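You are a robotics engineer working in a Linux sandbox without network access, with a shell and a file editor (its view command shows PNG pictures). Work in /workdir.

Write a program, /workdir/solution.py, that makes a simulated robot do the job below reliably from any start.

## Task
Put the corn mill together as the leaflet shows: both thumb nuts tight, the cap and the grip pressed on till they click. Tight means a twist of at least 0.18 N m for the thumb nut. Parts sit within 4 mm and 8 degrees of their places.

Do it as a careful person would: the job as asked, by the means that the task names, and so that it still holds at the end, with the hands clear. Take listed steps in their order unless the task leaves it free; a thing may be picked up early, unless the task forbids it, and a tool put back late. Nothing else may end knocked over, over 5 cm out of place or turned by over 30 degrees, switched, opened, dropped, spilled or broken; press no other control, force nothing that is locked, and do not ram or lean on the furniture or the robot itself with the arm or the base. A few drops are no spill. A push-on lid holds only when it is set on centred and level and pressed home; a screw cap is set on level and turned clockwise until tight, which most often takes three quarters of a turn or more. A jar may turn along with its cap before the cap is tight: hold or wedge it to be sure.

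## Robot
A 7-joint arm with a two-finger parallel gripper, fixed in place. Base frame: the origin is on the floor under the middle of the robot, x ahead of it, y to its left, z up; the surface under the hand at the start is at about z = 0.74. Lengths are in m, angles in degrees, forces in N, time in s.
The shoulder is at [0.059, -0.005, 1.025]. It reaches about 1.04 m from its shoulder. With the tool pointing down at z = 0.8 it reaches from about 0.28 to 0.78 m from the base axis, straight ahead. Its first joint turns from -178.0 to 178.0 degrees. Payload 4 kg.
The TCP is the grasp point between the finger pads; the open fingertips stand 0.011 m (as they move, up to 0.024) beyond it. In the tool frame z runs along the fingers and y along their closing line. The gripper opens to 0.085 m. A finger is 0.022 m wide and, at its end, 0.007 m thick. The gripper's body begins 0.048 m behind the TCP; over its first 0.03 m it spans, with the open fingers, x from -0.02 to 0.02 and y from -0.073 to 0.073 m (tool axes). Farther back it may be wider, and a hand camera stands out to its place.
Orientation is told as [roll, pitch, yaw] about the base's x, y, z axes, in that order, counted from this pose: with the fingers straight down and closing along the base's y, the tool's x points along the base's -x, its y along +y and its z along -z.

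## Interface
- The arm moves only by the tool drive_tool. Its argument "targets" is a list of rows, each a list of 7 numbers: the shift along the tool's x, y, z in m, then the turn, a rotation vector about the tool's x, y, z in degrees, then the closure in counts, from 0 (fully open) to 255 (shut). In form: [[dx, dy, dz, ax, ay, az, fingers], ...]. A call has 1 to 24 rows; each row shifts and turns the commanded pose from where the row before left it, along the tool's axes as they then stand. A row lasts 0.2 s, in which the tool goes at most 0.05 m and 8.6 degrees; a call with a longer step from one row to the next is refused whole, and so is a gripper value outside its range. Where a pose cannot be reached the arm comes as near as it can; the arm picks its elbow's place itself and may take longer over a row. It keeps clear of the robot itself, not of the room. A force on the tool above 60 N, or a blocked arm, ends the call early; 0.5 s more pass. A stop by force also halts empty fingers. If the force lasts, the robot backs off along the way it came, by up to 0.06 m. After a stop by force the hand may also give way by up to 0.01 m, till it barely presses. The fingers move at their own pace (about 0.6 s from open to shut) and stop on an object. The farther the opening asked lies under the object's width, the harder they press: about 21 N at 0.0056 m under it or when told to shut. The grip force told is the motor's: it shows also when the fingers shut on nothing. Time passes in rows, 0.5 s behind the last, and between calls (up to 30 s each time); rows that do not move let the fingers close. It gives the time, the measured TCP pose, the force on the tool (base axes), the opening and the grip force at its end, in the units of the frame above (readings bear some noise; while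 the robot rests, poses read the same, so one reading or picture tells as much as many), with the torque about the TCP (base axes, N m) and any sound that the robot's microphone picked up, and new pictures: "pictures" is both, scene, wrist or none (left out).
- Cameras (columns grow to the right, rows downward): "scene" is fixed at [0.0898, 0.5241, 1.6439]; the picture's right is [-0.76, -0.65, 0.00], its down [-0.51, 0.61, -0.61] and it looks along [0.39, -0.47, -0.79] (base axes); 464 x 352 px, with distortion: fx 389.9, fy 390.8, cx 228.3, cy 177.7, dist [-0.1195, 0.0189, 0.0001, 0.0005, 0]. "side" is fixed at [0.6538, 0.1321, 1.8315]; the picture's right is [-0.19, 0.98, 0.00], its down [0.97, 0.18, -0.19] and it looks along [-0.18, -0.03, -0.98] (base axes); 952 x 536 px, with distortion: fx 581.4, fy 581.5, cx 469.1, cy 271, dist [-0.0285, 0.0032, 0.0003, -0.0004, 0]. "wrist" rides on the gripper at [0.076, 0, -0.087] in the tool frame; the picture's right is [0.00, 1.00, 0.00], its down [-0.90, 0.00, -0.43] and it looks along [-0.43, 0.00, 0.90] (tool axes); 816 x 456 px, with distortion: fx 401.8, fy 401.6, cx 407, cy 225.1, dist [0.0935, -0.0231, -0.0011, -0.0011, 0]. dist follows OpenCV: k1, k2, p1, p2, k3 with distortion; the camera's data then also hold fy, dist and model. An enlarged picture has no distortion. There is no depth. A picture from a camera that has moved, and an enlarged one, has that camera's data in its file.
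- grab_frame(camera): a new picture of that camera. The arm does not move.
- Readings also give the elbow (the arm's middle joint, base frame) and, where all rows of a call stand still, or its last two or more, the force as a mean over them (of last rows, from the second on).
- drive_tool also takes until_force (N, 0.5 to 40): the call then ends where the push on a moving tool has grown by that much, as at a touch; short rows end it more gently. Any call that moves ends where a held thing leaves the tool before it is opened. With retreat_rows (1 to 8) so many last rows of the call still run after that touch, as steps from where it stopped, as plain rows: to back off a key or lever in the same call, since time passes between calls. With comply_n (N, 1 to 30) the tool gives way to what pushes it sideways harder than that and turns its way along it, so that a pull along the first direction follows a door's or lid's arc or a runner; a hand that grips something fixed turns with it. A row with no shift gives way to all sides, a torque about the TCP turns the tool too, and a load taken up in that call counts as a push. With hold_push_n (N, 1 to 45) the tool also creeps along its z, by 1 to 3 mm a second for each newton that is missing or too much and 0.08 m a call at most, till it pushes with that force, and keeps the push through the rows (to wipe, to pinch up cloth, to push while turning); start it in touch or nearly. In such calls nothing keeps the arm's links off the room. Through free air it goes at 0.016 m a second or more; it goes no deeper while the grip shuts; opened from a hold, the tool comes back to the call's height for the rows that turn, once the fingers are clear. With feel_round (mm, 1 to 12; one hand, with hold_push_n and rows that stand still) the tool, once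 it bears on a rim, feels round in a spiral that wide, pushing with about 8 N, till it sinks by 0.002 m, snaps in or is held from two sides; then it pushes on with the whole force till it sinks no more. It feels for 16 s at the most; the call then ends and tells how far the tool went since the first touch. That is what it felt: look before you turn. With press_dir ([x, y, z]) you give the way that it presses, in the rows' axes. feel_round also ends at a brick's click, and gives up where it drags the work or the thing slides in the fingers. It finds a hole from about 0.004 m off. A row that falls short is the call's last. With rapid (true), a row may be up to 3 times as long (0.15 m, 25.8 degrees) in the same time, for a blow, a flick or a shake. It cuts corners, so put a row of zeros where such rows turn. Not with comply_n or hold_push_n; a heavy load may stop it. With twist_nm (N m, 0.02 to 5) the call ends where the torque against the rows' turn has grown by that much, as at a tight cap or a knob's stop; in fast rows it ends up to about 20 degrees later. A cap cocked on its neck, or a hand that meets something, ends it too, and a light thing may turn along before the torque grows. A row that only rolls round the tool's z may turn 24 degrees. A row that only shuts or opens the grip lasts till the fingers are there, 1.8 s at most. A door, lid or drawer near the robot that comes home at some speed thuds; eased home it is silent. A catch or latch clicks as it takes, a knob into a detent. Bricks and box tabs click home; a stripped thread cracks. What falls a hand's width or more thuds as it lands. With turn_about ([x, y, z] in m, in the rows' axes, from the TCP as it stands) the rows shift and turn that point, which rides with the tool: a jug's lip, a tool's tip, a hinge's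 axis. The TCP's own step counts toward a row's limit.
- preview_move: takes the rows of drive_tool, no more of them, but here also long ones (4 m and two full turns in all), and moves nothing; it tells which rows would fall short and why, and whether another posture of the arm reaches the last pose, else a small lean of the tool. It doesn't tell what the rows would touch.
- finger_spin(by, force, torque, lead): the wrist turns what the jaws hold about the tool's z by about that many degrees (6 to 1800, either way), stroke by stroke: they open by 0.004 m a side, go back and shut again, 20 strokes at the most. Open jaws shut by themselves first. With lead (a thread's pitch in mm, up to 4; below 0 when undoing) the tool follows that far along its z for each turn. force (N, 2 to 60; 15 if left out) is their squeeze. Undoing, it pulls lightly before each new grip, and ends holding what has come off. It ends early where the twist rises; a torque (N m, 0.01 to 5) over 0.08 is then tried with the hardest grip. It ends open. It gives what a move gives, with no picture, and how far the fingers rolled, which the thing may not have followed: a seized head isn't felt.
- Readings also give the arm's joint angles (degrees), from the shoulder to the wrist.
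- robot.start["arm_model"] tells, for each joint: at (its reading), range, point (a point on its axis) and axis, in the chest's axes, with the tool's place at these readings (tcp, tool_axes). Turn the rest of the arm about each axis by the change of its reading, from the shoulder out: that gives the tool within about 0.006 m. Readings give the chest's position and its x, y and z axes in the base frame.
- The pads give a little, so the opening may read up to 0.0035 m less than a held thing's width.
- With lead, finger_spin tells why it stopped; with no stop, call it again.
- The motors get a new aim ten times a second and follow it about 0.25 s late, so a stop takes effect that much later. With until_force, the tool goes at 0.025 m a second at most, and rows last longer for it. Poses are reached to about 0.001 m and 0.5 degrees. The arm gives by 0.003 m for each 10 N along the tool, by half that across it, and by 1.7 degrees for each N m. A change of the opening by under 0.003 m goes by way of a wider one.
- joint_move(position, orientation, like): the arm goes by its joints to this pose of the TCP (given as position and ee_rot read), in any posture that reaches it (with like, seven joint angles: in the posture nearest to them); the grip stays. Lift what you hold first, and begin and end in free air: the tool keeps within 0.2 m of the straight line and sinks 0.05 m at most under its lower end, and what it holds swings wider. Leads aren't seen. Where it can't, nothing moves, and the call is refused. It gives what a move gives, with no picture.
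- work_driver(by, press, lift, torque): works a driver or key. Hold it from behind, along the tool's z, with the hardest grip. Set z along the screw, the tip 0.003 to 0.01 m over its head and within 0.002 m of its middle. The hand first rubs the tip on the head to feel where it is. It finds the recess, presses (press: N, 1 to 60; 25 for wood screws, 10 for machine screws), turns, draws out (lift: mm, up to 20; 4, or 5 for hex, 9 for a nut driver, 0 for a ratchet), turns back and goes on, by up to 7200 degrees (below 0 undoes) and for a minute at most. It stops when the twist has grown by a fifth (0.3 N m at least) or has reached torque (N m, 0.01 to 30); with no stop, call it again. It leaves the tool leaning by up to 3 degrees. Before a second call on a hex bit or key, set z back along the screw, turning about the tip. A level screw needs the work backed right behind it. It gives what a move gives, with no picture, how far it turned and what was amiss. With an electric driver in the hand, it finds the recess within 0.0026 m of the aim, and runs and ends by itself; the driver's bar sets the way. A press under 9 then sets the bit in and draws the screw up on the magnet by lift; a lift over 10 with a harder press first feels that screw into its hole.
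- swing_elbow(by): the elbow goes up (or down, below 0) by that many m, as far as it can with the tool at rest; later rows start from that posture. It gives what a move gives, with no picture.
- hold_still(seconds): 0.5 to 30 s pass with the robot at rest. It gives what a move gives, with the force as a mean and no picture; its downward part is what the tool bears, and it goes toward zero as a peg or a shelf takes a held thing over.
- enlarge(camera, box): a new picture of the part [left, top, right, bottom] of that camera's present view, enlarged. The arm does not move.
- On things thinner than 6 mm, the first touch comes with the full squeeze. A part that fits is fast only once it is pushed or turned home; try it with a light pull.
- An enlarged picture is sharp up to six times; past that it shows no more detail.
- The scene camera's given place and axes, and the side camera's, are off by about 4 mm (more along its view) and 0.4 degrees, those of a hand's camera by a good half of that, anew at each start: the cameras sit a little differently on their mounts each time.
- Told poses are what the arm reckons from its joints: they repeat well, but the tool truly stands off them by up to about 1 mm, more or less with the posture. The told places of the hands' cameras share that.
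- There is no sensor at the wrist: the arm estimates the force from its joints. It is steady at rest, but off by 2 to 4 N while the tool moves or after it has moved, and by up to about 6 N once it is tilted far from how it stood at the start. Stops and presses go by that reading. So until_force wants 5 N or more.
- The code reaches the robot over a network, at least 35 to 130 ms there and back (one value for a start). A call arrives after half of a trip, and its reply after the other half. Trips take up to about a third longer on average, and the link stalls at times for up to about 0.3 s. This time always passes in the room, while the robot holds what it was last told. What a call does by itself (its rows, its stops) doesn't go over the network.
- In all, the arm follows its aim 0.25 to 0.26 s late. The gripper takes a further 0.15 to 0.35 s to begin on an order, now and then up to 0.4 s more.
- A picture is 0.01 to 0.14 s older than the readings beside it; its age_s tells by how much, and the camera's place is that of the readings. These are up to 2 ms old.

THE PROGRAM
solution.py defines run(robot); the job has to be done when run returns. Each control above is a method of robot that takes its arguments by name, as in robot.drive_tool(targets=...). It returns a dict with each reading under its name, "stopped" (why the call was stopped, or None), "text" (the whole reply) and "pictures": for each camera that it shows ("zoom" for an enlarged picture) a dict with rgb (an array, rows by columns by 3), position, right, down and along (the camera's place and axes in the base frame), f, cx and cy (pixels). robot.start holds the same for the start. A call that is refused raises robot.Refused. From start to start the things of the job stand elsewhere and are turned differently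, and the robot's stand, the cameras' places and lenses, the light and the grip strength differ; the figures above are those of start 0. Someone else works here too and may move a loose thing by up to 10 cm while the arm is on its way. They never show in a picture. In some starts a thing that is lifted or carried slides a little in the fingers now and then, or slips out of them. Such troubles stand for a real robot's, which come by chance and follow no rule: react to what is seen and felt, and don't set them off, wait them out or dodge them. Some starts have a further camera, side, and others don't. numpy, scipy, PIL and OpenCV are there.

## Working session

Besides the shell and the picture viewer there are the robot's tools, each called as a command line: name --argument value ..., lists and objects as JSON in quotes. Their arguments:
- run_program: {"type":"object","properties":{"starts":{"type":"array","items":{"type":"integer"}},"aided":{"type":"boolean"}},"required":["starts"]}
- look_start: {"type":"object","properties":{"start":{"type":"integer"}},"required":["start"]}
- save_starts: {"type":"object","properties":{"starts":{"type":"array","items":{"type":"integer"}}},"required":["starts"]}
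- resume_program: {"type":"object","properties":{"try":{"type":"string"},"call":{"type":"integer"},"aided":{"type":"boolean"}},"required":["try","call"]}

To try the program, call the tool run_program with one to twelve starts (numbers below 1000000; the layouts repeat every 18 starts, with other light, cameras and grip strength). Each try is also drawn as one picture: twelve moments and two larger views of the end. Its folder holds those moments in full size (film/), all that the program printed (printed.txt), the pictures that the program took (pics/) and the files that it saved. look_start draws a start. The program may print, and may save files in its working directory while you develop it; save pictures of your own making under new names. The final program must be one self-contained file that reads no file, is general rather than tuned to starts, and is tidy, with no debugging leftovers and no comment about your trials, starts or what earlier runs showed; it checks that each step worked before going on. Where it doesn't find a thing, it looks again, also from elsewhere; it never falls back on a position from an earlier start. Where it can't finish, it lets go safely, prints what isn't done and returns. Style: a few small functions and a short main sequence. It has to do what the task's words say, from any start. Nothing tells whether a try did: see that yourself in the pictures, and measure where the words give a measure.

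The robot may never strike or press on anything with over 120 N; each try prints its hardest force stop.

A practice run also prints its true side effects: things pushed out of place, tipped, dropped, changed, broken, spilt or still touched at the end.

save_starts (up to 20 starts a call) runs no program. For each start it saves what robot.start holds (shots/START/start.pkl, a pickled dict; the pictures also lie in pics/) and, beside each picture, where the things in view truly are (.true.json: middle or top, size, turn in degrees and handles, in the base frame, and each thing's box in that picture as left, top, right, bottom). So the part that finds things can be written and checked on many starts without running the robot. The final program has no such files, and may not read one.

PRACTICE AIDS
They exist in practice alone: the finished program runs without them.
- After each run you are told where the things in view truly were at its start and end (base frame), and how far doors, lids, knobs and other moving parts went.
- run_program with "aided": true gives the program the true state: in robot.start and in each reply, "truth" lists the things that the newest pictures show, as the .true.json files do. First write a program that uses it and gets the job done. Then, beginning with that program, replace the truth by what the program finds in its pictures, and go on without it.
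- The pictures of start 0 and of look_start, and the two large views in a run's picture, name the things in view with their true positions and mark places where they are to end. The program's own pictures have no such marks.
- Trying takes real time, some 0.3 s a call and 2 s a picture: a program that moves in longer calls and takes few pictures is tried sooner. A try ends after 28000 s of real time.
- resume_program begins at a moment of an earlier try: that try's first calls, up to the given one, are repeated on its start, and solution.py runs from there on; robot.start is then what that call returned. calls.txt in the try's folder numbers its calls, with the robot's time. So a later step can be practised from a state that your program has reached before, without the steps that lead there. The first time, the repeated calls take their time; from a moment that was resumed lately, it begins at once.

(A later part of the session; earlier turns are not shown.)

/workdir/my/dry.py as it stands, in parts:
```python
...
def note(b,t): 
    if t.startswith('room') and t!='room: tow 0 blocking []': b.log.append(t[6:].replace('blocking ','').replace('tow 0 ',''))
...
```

View /workdir/runs/036_start229/film.png

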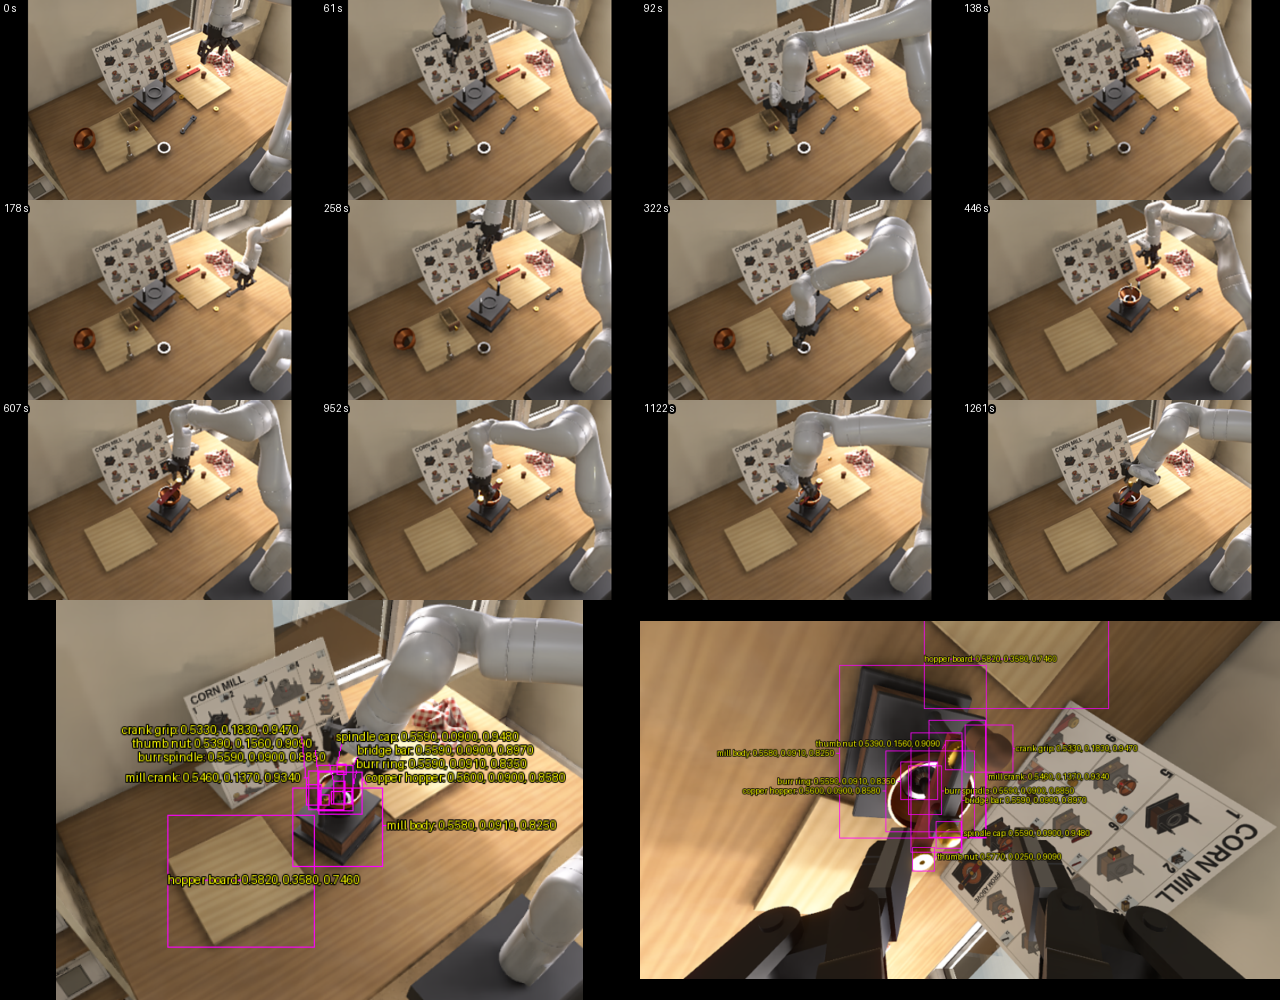

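```bash
cd /workdir; cmp solution.py my/final_036.py && grep -c "note(" solution.py; grep -n "open(\|pickle" solution.py | head
```

```text
0
```

run_program --starts '[234,237,241,242,243,244,245,247,248,249,250,251]'

```text
start 234: the program ran to its end; ended at 1086 s after 500 calls; force stops 0; side effects: none; picture: runs/037_start234/film.png
truly, at the start (base frame, m): mill body middle [0.636, 0.107, 0.825], turned -87.0 degrees; meal drawer middle [0.467, 0.183, 0.76], turned 64.0 degrees; burr ring middle [0.44, 0.31, 0.753], turned -177.0 degrees; burr spindle middle [0.571, 0.467, 0.815], turned 133.0 degrees; copper hopper middle [0.623, 0.334, 0.778], turned -174.0 degrees; bridge bar middle [0.705, -0.16, 0.757], turned -90.0 degrees; mill crank middle [0.595, -0.202, 0.767], turned 149.0 degrees; thumb nut middle [0.54, -0.025, 0.75], turned 114.0 degrees; thumb nut middle [0.471, -0.203, 0.747], turned -70.0 degrees; spindle cap middle [0.722, -0.051, 0.761], turned 91.0 degrees; crank grip middle [0.386, -0.117, 0.754], turned -72.0 degrees; crank board middle [0.615, -0.16, 0.746], turned -90.0 degrees; checked napkin middle [0.69, -0.402, 0.758], its own corners [[0.743, -0.369, 0.741], [0.776, -0.425, 0.763], [0.693, -0.465, 0.741], [0.596, -0.306, 0.741]], 24% lying open
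truly, at the end (base frame, m): mill body middle [0.636, 0.107, 0.825], turned -87.0 degrees; meal drawer middle [0.611, 0.107, 0.774], turned -87.0 degrees; burr ring middle [0.636, 0.107, 0.835], turned -3.0 degrees; burr spindle middle [0.636, 0.107, 0.885], turned 3.0 degrees; copper hopper middle [0.635, 0.107, 0.858], turned 151.0 degrees; bridge bar middle [0.636, 0.106, 0.897], turned -87.0 degrees; mill crank middle [0.639, 0.059, 0.934], turned -87.0 degrees; thumb nut middle [0.639, 0.039, 0.909], turned -101.0 degrees; thumb nut middle [0.632, 0.175, 0.909], turned -12.0 degrees; spindle cap middle [0.636, 0.107, 0.948], turned 155.0 degrees; crank grip middle [0.641, 0.011, 0.947], turned -135.0 degrees; mill leaflet middle [0.878, 0.053, 0.873], turned -89.0 degrees
The mill is put together.

start 237: the program ran to its end; ended at 1214 s after 593 calls; force stops 0; side effects: none; picture: runs/037_start237/film.png
truly, at the start (base frame, m): mill body middle [0.551, -0.426, 0.825], turned -133.0 degrees; meal drawer middle [0.646, -0.331, 0.772], turned 43.0 degrees; burr ring middle [0.599, -0.19, 0.765], turned -93.0 degrees; burr spindle middle [0.708, -0.154, 0.815], turned -14.0 degrees; copper hopper middle [0.801, -0.254, 0.778], turned 111.0 degrees; bridge bar middle [0.221, -0.613, 0.757], turned 52.0 degrees; mill crank middle [0.456, -0.552, 0.767], turned 145.0 degrees; thumb nut middle [0.451, -0.279, 0.747], turned 60.0 degrees; thumb nut middle [0.286, -0.686, 0.759], turned 9.0 degrees; spindle cap middle [0.27, -0.409, 0.751], turned -130.0 degrees; crank grip middle [0.366, -0.414, 0.761], turned -146.0 degrees
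truly, at the end (base frame, m): mill body middle [0.551, -0.426, 0.825], turned -133.0 degrees; meal drawer middle [0.533, -0.408, 0.774], turned -133.0 degrees; burr ring middle [0.55, -0.426, 0.835], turned -69.0 degrees; burr spindle middle [0.551, -0.426, 0.885], turned 137.0 degrees; copper hopper middle [0.55, -0.425, 0.858], turned 128.0 degrees; bridge bar middle [0.551, -0.426, 0.897], turned 47.0 degrees; mill crank middle [0.519, -0.461, 0.934], turned -132.0 degrees; thumb nut middle [0.597, -0.376, 0.909], turned -119.0 degrees; thumb nut middle [0.505, -0.476, 0.909], turned -19.0 degrees; spindle cap middle [0.551, -0.426, 0.948], turned 94.0 degrees; crank grip middle [0.487, -0.497, 0.947], turned 96.0 degrees; mill leaflet middle [0.709, -0.602, 0.873], turned -132.0 degrees; hopper board middle [0.691, -0.218, 0.746], turned -129.0 degrees
Mounting the crank: the fingers did not shut on the crank as they should.
The mill is put together.

start 241: the program ran to its end; ended at 1864 s after 922 calls; force stops 0; side effects: none; picture: runs/037_start241/film.png
truly, at the start (base frame, m): mill body middle [0.655, -0.194, 0.825], turned -91.0 degrees; meal drawer middle [0.462, -0.041, 0.769], turned 83.0 degrees; burr ring middle [0.553, 0.117, 0.765], turned 166.0 degrees; burr spindle middle [0.483, -0.143, 0.803], turned 140.0 degrees; copper hopper middle [0.674, 0.164, 0.778], turned -22.0 degrees; bridge bar middle [0.416, -0.504, 0.745], turned 120.0 degrees; mill crank middle [0.475, -0.275, 0.761], turned 116.0 degrees; thumb nut middle [0.535, -0.559, 0.759], turned 117.0 degrees; thumb nut middle [0.64, -0.348, 0.759], turned 62.0 degrees; spindle cap middle [0.525, -0.364, 0.761], turned -20.0 degrees; crank grip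 middle [0.603, -0.523, 0.773], turned 37.0 degrees
truly, at the end (base frame, m): mill body middle [0.655, -0.194, 0.825], turned -91.0 degrees; meal drawer middle [0.63, -0.194, 0.774], turned -91.0 degrees; burr ring middle [0.654, -0.194, 0.835], turned 163.0 degrees; burr spindle middle [0.656, -0.194, 0.885], turned -1.0 degrees; copper hopper middle [0.653, -0.193, 0.858], turned 105.0 degrees; bridge bar middle [0.656, -0.194, 0.897], turned 88.0 degrees; mill crank middle [0.655, -0.242, 0.934], turned -91.0 degrees; thumb nut middle [0.654, -0.262, 0.909], turned 44.0 degrees; thumb nut middle [0.657, -0.126, 0.909], turned -28.0 degrees; spindle cap middle [0.656, -0.194, 0.948], turned 31.0 degrees; crank grip middle [0.654, -0.291, 0.947], turned -21.0 degrees; crank board middle [0.629, -0.439, 0.746], turned -91.0 degrees; mill leaflet middle [0.885, -0.209, 0.873], turned -91.0 degrees
Mounting the ring: stopped in row 15: the held thing left the tool.
Mounting the ring: stopped in row 7: the held thing left the tool.
Mounting the spindle: stopped in row 2: the held thing left the tool.
Mounting the spindle: the crank is not where it was.
Mounting the spindle: stopped in row 23: the held thing left the tool.
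Mounting the spindle: the crank found no level place.
Mounting the bar: stopped in row 7: the held thing left the tool.
The mill is put together.

start 242: the program ran to its end; ended at 1513 s after 715 calls; force stops 0; side effects: none; picture: runs/037_start242/film.png
truly, at the start (base frame, m): mill body middle [0.418, -0.371, 0.825], turned -120.0 degrees; meal drawer middle [0.665, -0.34, 0.772], turned 146.0 degrees; burr ring middle [0.526, -0.55, 0.753], turned -137.0 degrees; burr spindle middle [0.571, -0.09, 0.75], turned -93.0 degrees; copper hopper middle [0.725, -0.193, 0.778], turned 67.0 degrees; bridge bar middle [0.359, -0.766, 0.756], turned 146.0 degrees; mill crank middle [0.38, -0.6, 0.767], turned -114.0 degrees; thumb nut middle [0.445, -0.738, 0.747], turned -5.0 degrees; thumb nut middle [0.274, -0.582, 0.759], turned -14.0 degrees; spindle cap middle [0.493, -0.598, 0.749], turned 79.0 degrees; crank grip middle [0.199, -0.52, 0.761], turned 161.0 degrees
truly, at the end (base frame, m): mill body middle [0.418, -0.371, 0.825], turned -120.0 degrees; meal drawer middle [0.396, -0.359, 0.774], turned -120.0 degrees; burr ring middle [0.418, -0.372, 0.835], turned -81.0 degrees; burr spindle middle [0.418, -0.371, 0.885], turned -119.0 degrees; copper hopper middle [0.418, -0.372, 0.858], turned 55.0 degrees; bridge bar middle [0.418, -0.37, 0.897], turned -120.0 degrees; mill crank middle [0.394, -0.412, 0.934], turned -120.0 degrees; thumb nut middle [0.384, -0.43, 0.909], turned 47.0 degrees; thumb nut middle [0.452, -0.312, 0.909], turned -3.0 degrees; spindle cap middle [0.418, -0.371, 0.948], turned -84.0 degrees; crank grip middle [0.369, -0.454, 0.947], turned 12.0 degrees; mill leaflet middle [0.679, -0.624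, 0.873], turned -135.0 degrees; crank board middle [0.322, -0.619, 0.746], turned -135.0 degrees
Mounting the spindle: stopped in row 10: the held thing left the tool.
Mounting the grip: stopped in row 16: the held thing left the tool.
The mill is put together.

start 243: the program ran to its end; ended at 1251 s after 620 calls; force stops 0; side effects: none; picture: runs/037_start243/film.png
truly, at the start (base frame, m): mill body middle [0.61, -0.019, 0.825], turned -90.0 degrees; meal drawer middle [0.687, 0.22, 0.772], turned -138.0 degrees; burr ring middle [0.445, 0.07, 0.753], turned 104.0 degrees; burr spindle middle [0.407, 0.15, 0.75], turned -73.0 degrees; copper hopper middle [0.653, 0.425, 0.778], turned 122.0 degrees; bridge bar middle [0.677, -0.242, 0.757], turned 102.0 degrees; mill crank middle [0.601, -0.197, 0.767], turned -113.0 degrees; thumb nut middle [0.466, -0.179, 0.747], turned 50.0 degrees; thumb nut middle [0.601, -0.373, 0.759], turned -9.0 degrees; spindle cap middle [0.744, -0.108, 0.749], turned -67.0 degrees; crank grip middle [0.464, -0.279, 0.761], turned -52.0 degrees; crank board middle [0.615, -0.26, 0.746], turned -90.0 degrees
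truly, at the end (base frame, m): mill body middle [0.61, -0.019, 0.825], turned -90.0 degrees; meal drawer middle [0.585, -0.018, 0.774], turned -90.0 degrees; burr ring middle [0.61, -0.018, 0.835], turned 108.0 degrees; burr spindle middle [0.611, -0.019, 0.885], turned -180.0 degrees; copper hopper middle [0.61, -0.018, 0.858], turned 115.0 degrees; bridge bar middle [0.61, -0.02, 0.897], turned 90.0 degrees; mill crank middle [0.611, -0.068, 0.934], turned -90.0 degrees; thumb nut middle [0.611, 0.049, 0.909], turned 102.0 degrees; thumb nut middle [0.61, -0.087, 0.909], turned 64.0 degrees; spindle cap middle [0.611, -0.02, 0.948], turned -38.0 degrees; crank grip middle [0.611, -0.116, 0.947], turned 29.0 degrees; mill leaflet middle [0.89, 0.013, 0.873], turned -88.0 degrees; crank board middle [0.615, -0.26, 0.746], turned -90.0 degrees
Mounting the spindle: stopped in row 13: the held thing left the tool.
Mounting the nut: stopped in row 7: the held thing left the tool.
The mill is put together.

start 244: the program ran to its end; ended at 1943 s after 976 calls; force stops 0; side effects: none; picture: runs/037_start244/film.png
truly, at the start (base frame, m): mill body middle [0.443, -0.083, 0.825], turned 172.0 degrees; meal drawer middle [0.712, 0.024, 0.768], turned 25.0 degrees; burr ring middle [0.451, 0.15, 0.753], turned -94.0 degrees; burr spindle middle [0.528, 0.224, 0.815], turned -54.0 degrees; copper hopper middle [0.705, 0.28, 0.778], turned 20.0 degrees; bridge bar middle [0.616, -0.371, 0.757], turned 54.0 degrees; mill crank middle [0.609, -0.075, 0.755], turned -82.0 degrees; thumb nut middle [0.747, -0.375, 0.75], turned -23.0 degrees; thumb nut middle [0.753, -0.301, 0.75], turned -96.0 degrees; spindle cap middle [0.536, -0.469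, 0.761], turned -111.0 degrees; crank grip middle [0.451, -0.44, 0.754], turned 89.0 degrees
truly, at the end (base frame, m): mill body middle [0.443, -0.083, 0.825], turned 172.0 degrees; meal drawer middle [0.445, -0.059, 0.774], turned 172.0 degrees; burr ring middle [0.442, -0.083, 0.835], turned -113.0 degrees; burr spindle middle [0.523, 0.001, 0.797], turned -4.0 degrees; copper hopper middle [0.705, 0.28, 0.778], turned 20.0 degrees; bridge bar middle [0.616, -0.371, 0.757], turned 54.0 degrees; mill crank middle [0.609, -0.075, 0.755], turned -82.0 degrees; thumb nut middle [0.747, -0.375, 0.75], turned -23.0 degrees; thumb nut middle [0.753, -0.301, 0.75], turned -96.0 degrees; spindle cap middle [0.536, -0.469, 0.761], turned -111.0 degrees; crank grip middle [0.451, -0.44, 0.754], turned 89.0 degrees; crank board middle [0.612, -0.365, 0.746], turned -95.0 degrees
Mounting the spindle: stopped in row 13: the held thing left the tool.
Mounting the spindle: stopped in row 14: the held thing left the tool.
Mounting the spindle: the spindle is not to be found.
Mounting the spindle: the spindle is not to be found.
Mounting the spindle: the spindle is not to be found.
Mounting the spindle: the spindle is not to be found.
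Mounting the spindle: the spindle is not to be found.
Mounting the spindle: the spindle is not to be found.
Not done: spindle, hopper, bar, nut, nut, crank, cap, grip.

start 245: the program ran to its end; ended at 1119 s after 479 calls; force stops 0; side effects: none; picture: runs/037_start245/film.png
truly, at the start (base frame, m): mill body middle [0.614, 0.021, 0.825], turned -88.0 degrees; meal drawer middle [0.605, 0.255, 0.772], turned -76.0 degrees; burr ring middle [0.557, 0.378, 0.765], turned -138.0 degrees; burr spindle middle [0.471, 0.1, 0.803], turned 180.0 degrees; copper hopper middle [0.747, 0.371, 0.778], turned -42.0 degrees; bridge bar middle [0.402, -0.215, 0.745], turned -153.0 degrees; mill crank middle [0.439, -0.011, 0.755], turned 67.0 degrees; thumb nut middle [0.662, -0.318, 0.759], turned -86.0 degrees; thumb nut middle [0.651, -0.143, 0.759], turned 73.0 degrees; spindle cap middle [0.76, -0.077, 0.749], turned -165.0 degrees; crank grip middle [0.56, -0.117, 0.773], turned -25.0 degrees; hopper board middle [0.63, 0.315, 0.746], turned -86.0 degrees
truly, at the end (base frame, m): mill body middle [0.614, 0.021, 0.825], turned -88.0 degrees; meal drawer middle [0.589, 0.02, 0.774], turned -88.0 degrees; burr ring middle [0.613, 0.021, 0.835], turned 37.0 degrees; burr spindle middle [0.615, 0.021, 0.885], turned 3.0 degrees; copper hopper middle [0.613, 0.021, 0.858], turned -94.0 degrees; bridge bar middle [0.615, 0.02, 0.897], turned -87.0 degrees; mill crank middle [0.617, -0.027, 0.934], turned -88.0 degrees; thumb nut middle [0.617, -0.047, 0.909], turned 52.0 degrees; thumb nut middle [0.612, 0.089, 0.909], turned 36.0 degrees; spindle cap middle [0.615, 0.021, 0.948], turned -94.0 degrees; crank grip middle [0.619, -0.076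, 0.947], turned -20.0 degrees; mill leaflet middle [0.885, 0.04, 0.873], turned -90.0 degrees; crank board middle [0.615, -0.21, 0.746], turned -90.0 degrees
The mill is put together.

start 247: the program ran to its end; ended at 1486 s after 686 calls; force stops 0; side effects: none; picture: runs/037_start247/film.png
truly, at the start (base frame, m): mill body middle [0.649, 0.111, 0.825], turned 100.0 degrees; meal drawer middle [0.614, 0.276, 0.772], turned -93.0 degrees; burr ring middle [0.412, 0.232, 0.753], turned -143.0 degrees; burr spindle middle [0.466, 0.372, 0.815], turned -171.0 degrees; copper hopper middle [0.635, 0.491, 0.776], turned -143.0 degrees; bridge bar middle [0.705, -0.16, 0.757], turned -90.0 degrees; mill crank middle [0.451, 0.06, 0.755], turned 106.0 degrees; thumb nut middle [0.6, -0.025, 0.75], turned -124.0 degrees; thumb nut middle [0.438, -0.113, 0.747], turned 117.0 degrees; spindle cap middle [0.76, -0.213, 0.749], turned 172.0 degrees; crank grip middle [0.641, -0.214, 0.773], turned -17.0 degrees; crank board middle [0.615, -0.16, 0.746], turned -90.0 degrees
truly, at the end (base frame, m): mill body middle [0.561, 0.091, 0.825], turned 110.0 degrees; meal drawer middle [0.584, 0.101, 0.774], turned 110.0 degrees; burr ring middle [0.561, 0.092, 0.835], turned -27.0 degrees; burr spindle middle [0.561, 0.092, 0.885], turned -160.0 degrees; copper hopper middle [0.562, 0.091, 0.858], turned 58.0 degrees; bridge bar middle [0.561, 0.092, 0.897], turned 110.0 degrees; mill crank middle [0.544, 0.137, 0.934], turned 110.0 degrees; thumb nut middle [0.537, 0.155, 0.909], turned 93.0 degrees; thumb nut middle [0.584, 0.027, 0.909], turned 91.0 degrees; spindle cap middle [0.561, 0.092, 0.948], turned -108.0 degrees; crank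 grip middle [0.527, 0.183, 0.947], turned 128.0 degrees; hopper board middle [0.582, 0.357, 0.746], turned -93.0 degrees
Mounting the nut: stopped in row 17: the held thing left the tool.
Mounting the grip: stopped in row 22: the held thing left the tool.
Mounting the grip: stopped in row 7: the held thing left the tool.
The mill is put together.

start 248: the program ran to its end; ended at 1097 s after 470 calls; force stops 0; side effects: none; picture: runs/037_start248/film.png
truly, at the start (base frame, m): mill body middle [0.692, 0.023, 0.825], turned -88.0 degrees; meal drawer middle [0.744, 0.236, 0.772], turned 128.0 degrees; burr ring middle [0.48, 0.237, 0.753], turned -48.0 degrees; burr spindle middle [0.545, 0.143, 0.803], turned 170.0 degrees; copper hopper middle [0.771, 0.408, 0.772], turned 138.0 degrees; bridge bar middle [0.73, -0.205, 0.757], turned -137.0 degrees; mill crank middle [0.536, -0.076, 0.755], turned 13.0 degrees; thumb nut middle [0.522, -0.003, 0.747], turned 84.0 degrees; thumb nut middle [0.623, -0.287, 0.759], turned 39.0 degrees; spindle cap middle [0.502, -0.192, 0.749], turned -4.0 degrees; crank grip middle [0.701, -0.1, 0.773], turned 80.0 degrees; crank board middle [0.665, -0.21, 0.746], turned -90.0 degrees; hopper board middle [0.632, 0.312, 0.746], turned -78.0 degrees
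truly, at the end (base frame, m): mill body middle [0.692, 0.023, 0.825], turned -88.0 degrees; meal drawer middle [0.667, 0.024, 0.774], turned -88.0 degrees; burr ring middle [0.692, 0.023, 0.835], turned -126.0 degrees; burr spindle middle [0.693, 0.023, 0.885], turned 2.0 degrees; copper hopper middle [0.691, 0.024, 0.858], turned 60.0 degrees; bridge bar middle [0.692, 0.023, 0.897], turned 92.0 degrees; mill crank middle [0.695, -0.025, 0.934], turned -88.0 degrees; thumb nut middle [0.689, 0.091, 0.909], turned -78.0 degrees; thumb nut middle [0.694, -0.045, 0.909], turned 144.0 degrees; spindle cap middle [0.693, 0.023, 0.948], turned 58.0 degrees; crank grip middle [0.696, -0.073, 0.947], turned -86.0 degrees; crank board middle [0.665, -0.21, 0.746], turned -90.0 degrees; mill leaflet middle [0.923, 0.008, 0.873], turned -89.0 degrees
The mill is put together.

start 249: the program ran to its end; ended at 1217 s after 526 calls; force stops 0; side effects: none; picture: runs/037_start249/film.png
truly, at the start (base frame, m): mill body middle [0.577, -0.435, 0.825], turned -113.0 degrees; meal drawer middle [0.654, -0.09, 0.772], turned -141.0 degrees; burr ring middle [0.567, -0.145, 0.76], turned -1.0 degrees; burr spindle middle [0.433, -0.297, 0.803], turned 43.0 degrees; copper hopper middle [0.846, -0.17, 0.778], turned 110.0 degrees; bridge bar middle [0.405, -0.739, 0.754], turned 180.0 degrees; mill crank middle [0.299, -0.502, 0.767], turned 124.0 degrees; thumb nut middle [0.287, -0.414, 0.747], turned 61.0 degrees; thumb nut middle [0.372, -0.474, 0.759], turned 77.0 degrees; spindle cap middle [0.155, -0.539, 0.751], turned 46.0 degrees; crank grip middle [0.213, -0.511, 0.761], turned 35.0 degrees; crank board middle [0.356, -0.589, 0.746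], turned -136.0 degrees
truly, at the end (base frame, m): mill body middle [0.527, -0.393, 0.825], turned -115.0 degrees; meal drawer middle [0.504, -0.383, 0.774], turned -115.0 degrees; burr ring middle [0.527, -0.393, 0.835], turned 72.0 degrees; burr spindle middle [0.527, -0.393, 0.885], turned -116.0 degrees; copper hopper middle [0.527, -0.392, 0.858], turned 21.0 degrees; bridge bar middle [0.527, -0.393, 0.897], turned 65.0 degrees; mill crank middle [0.507, -0.436, 0.934], turned -116.0 degrees; thumb nut middle [0.555, -0.332, 0.909], turned 80.0 degrees; thumb nut middle [0.498, -0.455, 0.909], turned 67.0 degrees; spindle cap middle [0.527, -0.393, 0.948], turned -18.0 degrees; crank grip middle [0.486, -0.48, 0.947], turned 87.0 degrees; mill leaflet middle [0.725, -0.597, 0.873], turned -135.0 degrees
The mill is put together.

start 250: the program ran to its end; ended at 1110 s after 506 calls; force stops 0; side effects: none; picture: runs/037_start250/film.png
truly, at the start (base frame, m): mill body middle [0.625, -0.025, 0.825], turned -92.0 degrees; meal drawer middle [0.431, 0.194, 0.76], turned -3.0 degrees; burr ring middle [0.509, 0.262, 0.765], turned 100.0 degrees; burr spindle middle [0.606, 0.381, 0.815], turned 137.0 degrees; copper hopper middle [0.637, 0.296, 0.778], turned -171.0 degrees; bridge bar middle [0.391, -0.213, 0.745], turned 36.0 degrees; mill crank middle [0.745, -0.012, 0.755], turned 83.0 degrees; thumb nut middle [0.704, -0.277, 0.759], turned -51.0 degrees; thumb nut middle [0.508, 0.019, 0.747], turned 65.0 degrees; spindle cap middle [0.584, -0.361, 0.761], turned 161.0 degrees; crank grip middle [0.762, -0.297, 0.761], turned -56.0 degrees; crank board middle [0.62, -0.263, 0.746], turned -91.0 degrees
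truly, at the end (base frame, m): mill body middle [0.625, -0.025, 0.825], turned -92.0 degrees; meal drawer middle [0.6, -0.026, 0.774], turned -92.0 degrees; burr ring middle [0.625, -0.025, 0.835], turned -90.0 degrees; burr spindle middle [0.625, -0.025, 0.885], turned -93.0 degrees; copper hopper middle [0.624, -0.025, 0.858], turned 111.0 degrees; bridge bar middle [0.625, -0.026, 0.897], turned -93.0 degrees; mill crank middle [0.623, -0.073, 0.934], turned -93.0 degrees; thumb nut middle [0.622, -0.093, 0.909], turned -97.0 degrees; thumb nut middle [0.628, 0.043, 0.909], turned -56.0 degrees; spindle cap middle [0.625, -0.025, 0.948], turned -35.0 degrees; crank grip middle [0.621, -0.121, 0.947], turned -105.0 degrees; mill leaflet middle [0.888, -0.009, 0.873], turned -89.0 degrees; crank board middle [0.62, -0.263, 0.746], turned -91.0 degrees
The mill is put together.

start 251: the program ran to its end; ended at 1454 s after 709 calls; force stops 0; side effects: none; picture: runs/037_start251/film.png
truly, at the start (base frame, m): mill body middle [0.646, 0.075, 0.825], turned -87.0 degrees; meal drawer middle [0.623, 0.271, 0.772], turned 166.0 degrees; burr ring middle [0.439, 0.366, 0.753], turned -178.0 degrees; burr spindle middle [0.536, 0.455, 0.815], turned -48.0 degrees; copper hopper middle [0.72, 0.429, 0.778], turned 20.0 degrees; bridge bar middle [0.678, -0.18, 0.757], turned -93.0 degrees; mill crank middle [0.569, -0.168, 0.767], turned -160.0 degrees; thumb nut middle [0.451, 0.022, 0.747], turned 59.0 degrees; thumb nut middle [0.646, -0.048, 0.759], turned 127.0 degrees; spindle cap middle [0.557, -0.267, 0.761], turned -69.0 degrees; crank grip middle [0.5, 0.088, 0.761], turned -149.0 degrees; crank board middle [0.615, -0.16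, 0.746], turned -90.0 degrees; mill leaflet middle [0.89, 0.072, 0.873], turned -88.0 degrees; hopper board middle [0.62, 0.346, 0.746], turned -96.0 degrees
truly, at the end (base frame, m): mill body middle [0.646, 0.075, 0.825], turned -87.0 degrees; meal drawer middle [0.621, 0.076, 0.774], turned -87.0 degrees; burr ring middle [0.646, 0.074, 0.835], turned -151.0 degrees; burr spindle middle [0.646, 0.075, 0.885], turned 92.0 degrees; copper hopper middle [0.646, 0.075, 0.858], turned -32.0 degrees; bridge bar middle [0.647, 0.075, 0.897], turned -87.0 degrees; mill crank middle [0.648, 0.027, 0.934], turned -88.0 degrees; thumb nut middle [0.649, 0.008, 0.909], turned -111.0 degrees; thumb nut middle [0.643, 0.143, 0.909], turned 108.0 degrees; spindle cap middle [0.646, 0.075, 0.948], turned 24.0 degrees; crank grip middle [0.65, -0.021, 0.947], turned -69.0 degrees; mill leaflet middle [0.89, 0.072, 0.873], turned -88.0 degrees; crank board middle [0.615, -0.16, 0.746], turned -90.0 degrees; hopper board middle [0.62, 0.346, 0.746], turned -96.0 degrees
Mounting the nut: stopped in row 17: the held thing left the tool.
Mounting the nut: stopped in row 13: the held thing left the tool.
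The mill is put together.
```

```bash
cd /workdir; grep enlarge runs/037_start244/calls.txt | awk '{printf "%s:%d ", $1, $2}' | cut -c1-1300; echo; cat src/35_search.py src/37_heap.py; sed -n 1,140p src/55_look.py
```

```text
3:8 5:10 7:12 9:14 11:15 13:18 15:21 17:48 19:51 21:54 23:57 28:63 34:70 37:77 39:81 42:89 44:93 48:102 50:107 53:114 55:121 58:128 61:132 64:140 66:144 69:152 71:158 74:166 76:173 79:179 83:192 94:211 116:261 123:273 136:290 140:297 152:316 154:318 156:320 158:322 160:324 162:327 164:337 167:341 171:349 185:369 187:371 189:373 191:375 193:377 195:379 197:389 199:392 201:410 203:412 205:422 207:425 212:434 217:439 223:457 227:461 231:465 233:467 235:469 237:471 239:472 241:482 243:484 246:502 249:506 251:516 256:522 264:533 269:538 272:555 275:557 278:560 281:563 284:566 286:579 289:583 291:601 293:605 298:614 303:618 309:637 311:639 313:641 315:643 317:646 319:648 321:656 323:658 325:673 328:680 330:689 332:691 337:700 343:707 348:723 352:727 359:734 361:739 363:741 365:743 367:744 370:756 373:760 375:777 377:779 379:789 384:794 398:820 403:825 406:841 409:844 412:847 415:850 418:852 423:875 428:881 433:890 438:894 444:914 446:916 448:918 450:920 452:923 454:925 456:933 458:935 460:950 463:957 465:966 467:967 472:977 477:982 483:1000 487:1004 491:1008 493:1010 495:1012 497:1013 499:1015 502:1026 505:1031 507:1047 509:1050 511:1059 516:1065 530:1090 535:1095 538:1111 541:1114 544:1117 547:1120 550:1122 555:1146 560:1153 565:1161 570:1166 576:1186 578:1188 580:1190 582:1192 584:11

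# ---------------------------------------------------------------- searching the table

# For each tint, the ranges of its redness and its yellowness.
TINTS = {"wood": (-0.13, 0.07, 0.15, 0.55), "grey": (-0.07, 0.13, -0.3, 0.21), "brass": (-0.9, -0.09, 0.5, 2.5),
         "copper": (0.06, 0.6, 0.48, 1.5), "red": (0.3, 1.5, -0.3, 0.42), "brown": (0.07, 0.3, 0.18, 0.6)}


def tint_share(colours, tint):
    """From 0 to 1, how well the colours go with a tint."""
    red, green, blue = np.moveaxis(np.log(colours.astype(np.float32) + 8), -1, 0)
    yellowness = green - blue
    redness, (r0, r1, y0, y1) = red - green - 0.6 * yellowness, TINTS[tint]
    inside = np.minimum(np.minimum(redness - r0, r1 - redness), np.minimum(yellowness - y0, y1 - yellowness) / 2)
    return np.clip(inside / 0.05 + 0.5, 0, 1)


def cover_mask(view, covers):
    """The pixels that the posed shapes take up."""
    mask = np.zeros(view.rgb.shape[:2], np.uint8)
    for shape, T in covers:
        for solid in shape.solids:
            pixels, depth = view.project(apply(T, solid_hull(solid)))
            if (depth > 0.02).sum() > 2:
                cv2.fillConvexPoly(mask, cv2.convexHull(pixels[depth > 0.02].astype(np.int32)), 1)
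    return cv2.dilate(mask, np.ones((7, 7), np.uint8)) > 0


@functools.cache
def solid_hull(solid):
    return Shape([solid]).hull


@functools.cache
def stencil(thing, rest):
    """How a resting thing shows from above: edge points, their tangents, points on it and points around it."""
    T, shape = thing.resting(thing.rests[rest], np.zeros(3), 0), thing.shape
    eyes = apply(inverse(T), np.array([(0, 0, 1), (0.3, 0, 1), (-0.3, 0, 1), (0, 0.3, 1), (0, -0.3, 1)]))
    rows = np.vstack([shape.outline(eye) for eye in eyes])
    rows = rows[apply(T, rows[:, :3])[:, 2] < 0.13]
    rows = rows[np.argsort(np.arctan2(*apply(T, rows[:, :3])[:, :2].T))]
    rows = rows[np.searchsorted(np.cumsum(rows[:, 13]), (np.arange(50) + 0.5) / 50 * rows[:, 13].sum())]
    tops = apply(T, shape.cloud[~shape.hides(shape.cloud, eyes[0])])
    tops, luck = tops[tops[:, 2] < 0.13], np.random.default_rng(0)
    around = luck.choice(tops, 600) + unit(luck.normal(size=(600, 3)) * [1, 1, 0]) * 9 * MM
    around = around[shape.distance(apply(inverse(T), around)) > 6 * MM]
    around = around[~shape.hides(apply(inverse(T), around), eyes[0])]
    return apply(T, rows[:, :3]), rows[:, 3:6] @ T[:3, :3].T, luck.choice(tops, 25), luck.choice(around, 25)


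class Survey:
    """The edges and tints that pictures from above agree on, on a grid of level layers over the table."""
    CELL, LAYER, CORNER, SIZE, RIM = 4 * MM, 6 * MM, np.array([-0.2, -1.0]), (310, 470), 30000

    def __init__(self, views):
        self.views, self.layers = views, {}
        self.spots = np.indices(self.SIZE).reshape(2, -1).T * self.CELL + self.CORNER
        self.maps = [self.features(view) for view in views]
        for view, features in zip(views, self.maps):
            features[cover_mask(view, view.covers)] = features[[0, -1]] = features[:, [0, -1]] = 0

    def features(self, view):
        """Per pixel, from 0 to 50: edges that run in eight directions, any edge, the tints, and a one."""
        pixels = np.indices(view.size, np.float32).T
        normals = [unit(view.T[:3, :2].T @ turn(Z, 22.5 * k) @ Y).astype(np.float32) for k in range(8)]
        edges = [edge_strength(view, pixels, normal, 0.8, 0.06)[1] for normal in normals]
        edges = [cv2.blur(cv2.dilate(e, np.ones((3, 3))), (3, 3)) for e in [*edges, np.max(edges, 0) ** 2]]
        tints = [tint_share(cv2.blur(view.rgb, (2, 2)), tint) for tint in TINTS]
        return np.dstack([np.uint8(50 * m) for m in edges + tints] + [np.ones(pixels.shape[:2], np.uint8)])

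    def cover(self, covers):
        """From now on leaves out what these posed shapes hide."""
        if covers:
            self.layers = {}
            for view, features in zip(self.views, self.maps):
                features[cover_mask(view, covers)] = 0

    def layer(self, index):
        """For each spot of a layer, the mean features of the pixels that show it."""
        if index not in self.layers:
            total = np.zeros((len(self.spots), 16), np.float32)
            for view, features in zip(self.views, self.maps):
                pixels, _ = view.project(np.c_[self.spots, np.full(len(self.spots), TABLE + index * self.LAYER)])
                column, row = np.clip(np.rint(pixels), 0, view.size - 1).astype(int).T
                total += features[row, column]
            mean = np.uint8(total[:, :15] / (10 * total[:, 15:] + 1) + 0.5)
            self.layers[index] = np.pad(mean.T, ((0, 0), (self.RIM, self.RIM))).copy()
        return self.layers[index]

    def napkin(self):
        """The shape and pose of a mound that takes in the checked napkin, or two Nones."""
        layer = self.layer(4)[:, self.RIM:-self.RIM].reshape(-1, *self.SIZE).astype(np.float32) / 5
        edges, red = (cv2.blur(layer[k], (9, 9)) for k in (8, 9 + list(TINTS).index("red")))
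        checked = cv2.morphologyEx(np.uint8((edges > 0.4) & (red > 0.08)), cv2.MORPH_OPEN, np.ones((13, 13)))
        count, labels, stats, _ = cv2.connectedComponentsWithStats(checked)
        if count > 1:
            spots = self.spots[labels.ravel() == 1 + stats[1:, cv2.CC_STAT_AREA].argmax()]
            r = np.sqrt(len(spots) / np.pi) * self.CELL / MM
            return Shape([Lathe([(0, 0), (r, 0), (r, 20), (r - 15, 42), (0, 42)])]), pose([*spots.mean(0), TABLE])
        return None, None

    def total(self, points, channels):
        """For each spot, the sum of the channels at these offsets from it."""
        total = np.zeros(len(self.spots), np.uint8)
        starts = np.rint(points[:, :2] / self.CELL).astype(int) @ [self.SIZE[1], 1] + self.RIM
        for index, channel, start in zip(np.rint(points[:, 2] / self.LAYER).astype(int), channels, starts):
            total += self.layer(index)[channel, start:start + len(total)]
        return total.astype(np.int16)

    def proposals(self, thing, rest, level, count):
        """The likeliest poses of a thing that rests in this way on a level: (score, pose)."""
        edges, tangents, tops, around = stencil(thing, rest)
        period = thing.period if abs(thing.rests[rest][2, 2]) > 0.99 else 360
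        yaws = np.linspace(0, period, int(np.radians(period) * thing.shape.radius / (7 * MM)) + 1, endpoint=False)
        tint, best = [9 + list(TINTS).index(thing.tint)] * 25, np.zeros(len(self.spots), np.int32)
        for i, yaw in enumerate(yaws):
            T = pose((level - TABLE) * Z, turn(Z, yaw))
            runs = np.where(np.abs(tangents[:, 2]) > 0.9, 8, np.rint((heading(tangents.T) + yaw) / 22.5) % 8)
            score = 3 * self.total(apply(T, edges), runs.astype(int))
            if thing.tint != "wood":
                score += 3 * self.total(apply(T, tops), tint) - 3 * self.total(apply(T, around), tint)
            np.maximum(best, score.astype(np.int32) * 256 + i, out=best)
        grid = best.reshape(self.SIZE).astype(np.float32)
        peaks = np.flatnonzero((grid == cv2.dilate(grid, np.ones((7, 7)))) & (grid > 256 * 250))
        return [(best[k] // 256 / 750, thing.resting(turn(Z, yaws[best[k] % 256]) @ thing.rests[rest],
                                                     np.r_[self.spots[k], 0], level))
                for k in peaks[np.argsort(-best[peaks])[:count]]]


class Heap:
    """The search for a part that lies anyhow on or against other things, by the edges that those leave unexplained."""
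    CELL, SIZE = 4 * MM, 160

    def __init__(self, part, middle, views, others):
        self.part, self.middle, self.views, self.luck = part, middle, views, np.random.default_rng()
        points = np.vstack([apply(T, shape.cloud) for shape, T in others])
        heights = np.full((self.SIZE, self.SIZE), TABLE, np.float32)
        np.maximum.at(heights, self.cells(points), points[:, 2])
        self.heights = cv2.morphologyEx(heights, cv2.MORPH_CLOSE, np.ones((3, 3)))
        self.clues = [self.unexplained(view, others) for view in views]
        lengths = part.shape.edges[:, 13] * (1 + 2 * part.shape.edges[:, 12])
        self.rows = self.luck.choice(part.shape.edges, 300, p=lengths / lengths.sum())

    def cells(self, points):
        cells = np.rint((points[..., :2] - self.middle[:2]) / self.CELL).astype(int) + self.SIZE // 2
        return tuple(np.moveaxis(np.clip(cells, 0, self.SIZE - 1), -1, 0))

    def unexplained(self, view, others):
        """For eight directions, how far (pixels) the nearest such edge of the part's tint lies."""
        gx, gy = view.gradients(0.8)
        edges = (cv2.Canny(gx, gy, 250, 500, L2gradient=True) > 0) & ~cover_mask(view, view.covers)
        known = np.zeros(edges.shape, np.uint8)
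        for shape, T in others:
            for pixel in view.project(apply(T, shape.outline(apply(inverse(T), view.T[:3, 3]))[:, :3]))[0]:
                cv2.circle(known, np.clip(pixel, -9, 999).astype(int).tolist(), 3, 1, -1)
        edges &= (known == 0) & (cv2.dilate(tint_share(view.rgb, self.part.tint), np.ones((5, 5))) > 0.5)
        runs = np.degrees(np.angle(((gx + 1j * gy) ** 2).sum(2))) / 2 + 90
        blanks = (~edges | (np.abs(wrap(runs - 22.5 * k, 180)) > 20) for k in range(8))
        return np.array([cv2.distanceTransform(np.uint8(blank), cv2.DIST_L2, 3) for blank in blanks])

    def support(self, R, spots, width):
        """How well the part's edges are borne out when it is turned by each R, with its middle at each spot."""
        rows, total = self.rows, 0
        for view, clues in zip(self.views, self.clues):
            toward, middle = view.T[:3, :3].T @ R, apply(inverse(view.T), spots)
            x, y, z = np.moveaxis(toward @ (rows[:, :3] - self.part.shape.middle).T + middle[..., None], 1, 0)
            run, eye = toward[:, :2] @ rows[:, 3:6].T, -(unit(middle)[:, None] @ toward)[:, 0]
            a, b = eye @ rows[:, 6:9].T, eye @ rows[:, 9:12].T
            shown = np.where(rows[:, 12] > 0, np.maximum(a, b) > 0, np.abs(a + b) < 0.4)
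            weight = shown * np.hypot(run[:, 0], run[:, 1])
            column, row = (np.clip(v / z * view.f + centre, 0, size - 1).astype(int)
                           for v, centre, size in zip((x, y), view.centre, view.size))
            off = clues[np.rint(np.arctan2(run[:, 1], run[:, 0]) * 8 / np.pi).astype(int) % 8, row, column] * z / view.f
            total = total + (weight * (np.exp(-0.5 * (off / width) ** 2) - 0.3)).sum(1)
        return total

    def strewn(self, count, reach):
        """Turns and spots of the part, dropped at random within reach of the middle."""
        luck, shape = self.luck, self.part.shape
        tips = luck.normal(size=(count, 3)) * luck.choice([0.03, 0.15, 0.4, 1.5], (count, 1))
        yaws = Rotation.from_rotvec(luck.uniform(0, 2 * np.pi, (count, 1)) * Z)
        R = (yaws * Rotation.from_rotvec(tips)).as_matrix() @ luck.choice([np.eye(3), *self.part.rests], count)
        spots = self.middle + luck.uniform(-reach, reach, (count, 3)) * [1, 1, 0]
        points = (luck.choice(shape.cloud, 150) - shape.middle) @ R.transpose(0, 2, 1) + spots[:, None]
        lifts = np.sort(self.heights[self.cells(points)] - points[..., 2], 1)
        return R, spots + lifts[np.arange(count), luck.choice([-1, -4, -12], count), None] * Z

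    def guesses(self, reach):
        """The likeliest poses: the best of many random ones, each improved by small changes."""
        batches = [self.strewn(2000, reach) for _ in range(25)]
        scores = np.concatenate([self.support(*batch, 5 * MM) for batch in batches])
        R, spots = (np.concatenate(values) for values in zip(*batches))
        for width, count in ((5, 400), (4, 400), (3, 200), (3, 200), (2, 100), (2, 50), (1.5, 30), (1.5, 12)):
            best = np.argsort(-scores)[:count]
            R, spots, scores = R[best], spots[best], np.full(count, -np.inf)
            for size in np.r_[0, self.luck.uniform(0.3, 1.2, 20)] * width * MM:
                tips = Rotation.from_rotvec(self.luck.normal(size=(count, 3)) * size / self.part.shape.radius)
                tried = tips.as_matrix() @ R, spots + self.luck.normal(size=(count, 3)) * size
                found = self.support(*tried, width * MM)
                better = found > scores
                R[better], spots[better], scores[better] = tried[0][better], tried[1][better], found[better]
        return [pose(spot - turned @ self.part.shape.middle, turned) for turned, spot in zip(R, spots)]


# ---------------------------------------------------------------- finding things

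# How far a pose may be off when the thing is known to lie level, and when it may lie anyhow.
FLAT = spread([4, 4, 0.2], [0.05, 0.05, 3])
FREE = spread([4, 4, 3], [7, 7, 4])

# Rounds of pictures from above: azimuths, and the camera's distance from the shoulder and its height.
ROUNDS = [((35, 15, -5, -25, -45, -65), 0.49, 1.30), ((-75, -55, -35, -15, 5, 25, 45), 0.36, 1.27),
          ((40, 12, -16, -44, -72), 0.62, 1.20)]


def level_under(bench, points):
    """The height of the table or the board under each point."""
    level = np.full(len(points), TABLE)
    for board in bench.boards:
        if board.T is not None:
            over = (np.abs(apply(inverse(board.T), points)[:, :2]) < BOARD.high[:2] - MM).all(1)
            level[over] = TABLE + BOARD.high[2]
    return level


def levels_near(bench, spot, reach=0.012):
    return np.unique(level_under(bench, spot + reach * np.array([turn(Z, a) @ X for a in range(0, 360, 30)])))


def leanings(bench, thing, T):
    """The poses in which a thing near T may lean on the edge of a board."""
    found, middle = [], apply(T, thing.shape.middle)
    for side in (side for board in bench.boards if board.T is not None for side in board.alike(board.T)):
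        out, along, _ = (apply(inverse(side) @ T, thing.shape.hull) - BOARD.high * X).T
        if out.min() < 8 * MM and out.max() > -4 * MM and np.abs(along).min() < BOARD.high[1]:
            for angle in (6, 15, 24) if thing.shape.radius > 0.04 else (15, 30, 45):
                leaned = pose(middle, turn(side[:3, 1], angle)) @ shifted(T, -middle)
                points = apply(leaned, thing.shape.cloud)
                found.append(shifted(leaned, Z * (level_under(bench, points) - points[:, 2]).max()))
    return found


def showing(thing, T, views):
    """The three nearest of the views that show a thing at T."""
    views = [v for v in views if v.shows(apply(T, thing.shape.hull[::5])).mean() > 0.4]
    return sorted(views, key=lambda v: np.linalg.norm(v.T[:3, 3] - T[:3, 3]))[:3]


def refit(bench, thing, T, views):
    """Fits a thing near T to pictures from above: (pose, score)."""
    views = showing(thing, T, views)
    return fit(thing.shape, T, views, FLAT, (4, 2, 1), bench.others(thing, *bench.boards)) if views else (T, 0)


def likeliest(bench, survey, thing):
    """The pose that the survey suggests for a thing, or None."""
    loose, found = thing in bench.parts, []
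    taken = [(b.middle, 0.2) for b in bench.boards if b.T is not None and thing in bench.boards]
    for rest, level in itertools.product(range(len(thing.rests)), (0, BOARD.high[2]) if loose else (0,)):
        for score, T in survey.proposals(thing, rest, TABLE + level, 10):
            middle = apply(T, thing.shape.middle)
            if loose:
                score -= 0.1 * (rest > 0) + 2 * max(np.linalg.norm(middle - bench.mill.middle) - 0.5, 0)
                score -= 0.15 * (np.abs(levels_near(bench, middle) - TABLE - level).min() > MM)
            if all(np.linalg.norm(spot - middle) > room for spot, room in taken + thing.misses):
                found.append((score, T))
    found.sort(key=lambda c: -c[0])
    best = (0.8 if loose else 1.0, None)
    for score, T in (c for c in found[:7] if c[0] > found[0][0] - 0.3):
        T, matched = refit(bench, thing, T, survey.views)
        best = max(best, (score + matched, T), key=lambda c: c[0])
    return best[1]


def locate(bench, views):
    """Gives a rough pose to each thing that has none; what is known hides its place from the rest."""
    survey, hiding = Survey(views), []
    order = sorted(bench.parts, key=lambda p: (p.T is None, p.name == "spindle", -p.shape.radius))
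    for thing in [bench.leaflet, bench.mill, bench.napkin, *bench.boards, *order]:
        if thing.T is None:
            survey.cover(hiding)
            hiding = []
            if thing is bench.napkin:
                thing.shape, thing.T = survey.napkin()
            else:
                thing.T = likeliest(bench, survey, thing)
        if thing is bench.mill and thing.T is None:
            return
        if thing.T is not None and thing not in bench.boards:
            hiding.append((thing.shape, thing.T))


def guesses(bench, thing, T, middle):
    """The poses in which a thing may lie that was seen from afar, turned about as in T, with its middle there."""
    if thing.shape.radius < 0.04:
        turns = [turn(Z, a) @ R for R in thing.rests for a in range(0, 360, 360 if abs(R[2, 2]) > 0.99 else 30)]
    else:
        turns = [T[:3, :3], turn(Z, 180) @ T[:3, :3]][:1 + (thing.period == 360)]
    flat = [thing.resting(R, middle, level) for level in levels_near(bench, middle) for R in turns]
    leaning = [T for start in flat[:1 + (thing.period == 360)] for T in leanings(bench, thing, start)]
    seen = pose(middle - T[:3, :3] @ thing.shape.middle, T[:3, :3])
    lengthwise = thing.shape.radius * T[:3, np.ptp(thing.shape.hull, axis=0).argmax()]
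    return [*flat, *leaning, *(shifted(seen, share * lengthwise) for share in np.linspace(-0.4, 0.4, 9))]


def overturned(bench, thing, T):
    """The other ways in which a long thing may lie along the same line as at T."""
    def course(R):
        flat = thing.shape.cloud @ R[:2].T
        return heading(np.linalg.svd(flat - flat.mean(0), full_matrices=False)[2][0])

    middle = apply(T, thing.shape.middle)
    return [thing.resting(turn(Z, course(T[:3, :3]) - course(R) + a) @ R, middle, level)
            for R in thing.rests for a in (0, 180) for level in levels_near(bench, middle)]


def steady(bench, thing, T, supports):
    """Whether a thing at T has the table, a board or one of the supports under it on all sides of its middle."""
    points = apply(T, thing.shape.cloud)
    gaps = np.min([points[:, 2] - level_under(bench, points)] + [
        t.shape.distance(apply(inverse(t.T), points)) for t in supports
        if np.linalg.norm(t.middle - points[0]) < t.shape.radius + 2 * thing.shape.radius], 0)
    feet = cv2.convexHull(np.float32(points[gaps < max(gaps.min(), 0) + 4 * MM, :2]))
    return cv2.pointPolygonTest(feet, tuple(points.mean(0)[:2]), True) > -6 * MM


def best_fit(bench, thing, starts, views):
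    """The best of the fits from these poses: (pose, score). Things that float, sink in or would topple score less."""
    others = bench.others(thing, *bench.boards)
    vague = [t for t in bench.standing(*bench.boards) if not t.score or t is thing]
    known = bench.standing(*vague, *bench.boards)

    def judged(start, reaches):
        T, matched = fit(thing.shape, start, views, FREE, reaches, others)
        middle = apply(T, thing.shape.middle)
        taken = any(np.linalg.norm(middle - t.middle) < 0.01 for t in known if t.shape is thing.shape)
        unsound = 40 * max(abs(bench.gap(thing.shape, T, 0.02, vague)) - 2 * MM, 0) + taken
        return T, matched - unsound - 0.12 * (not steady(bench, thing, T, known))

    def evidence(found):
        eyes = [apply(inverse(found[0]), view.T[:3, 3]) for view in views]
        return (found[1] - 0.12) * sum(thing.shape.outline(eye)[:, 13].sum() for eye in eyes)

    rough = [T for T, _ in sorted((judged(T, (4, 2.5, 1.2)) for T in starts), key=evidence, reverse=True)]
```

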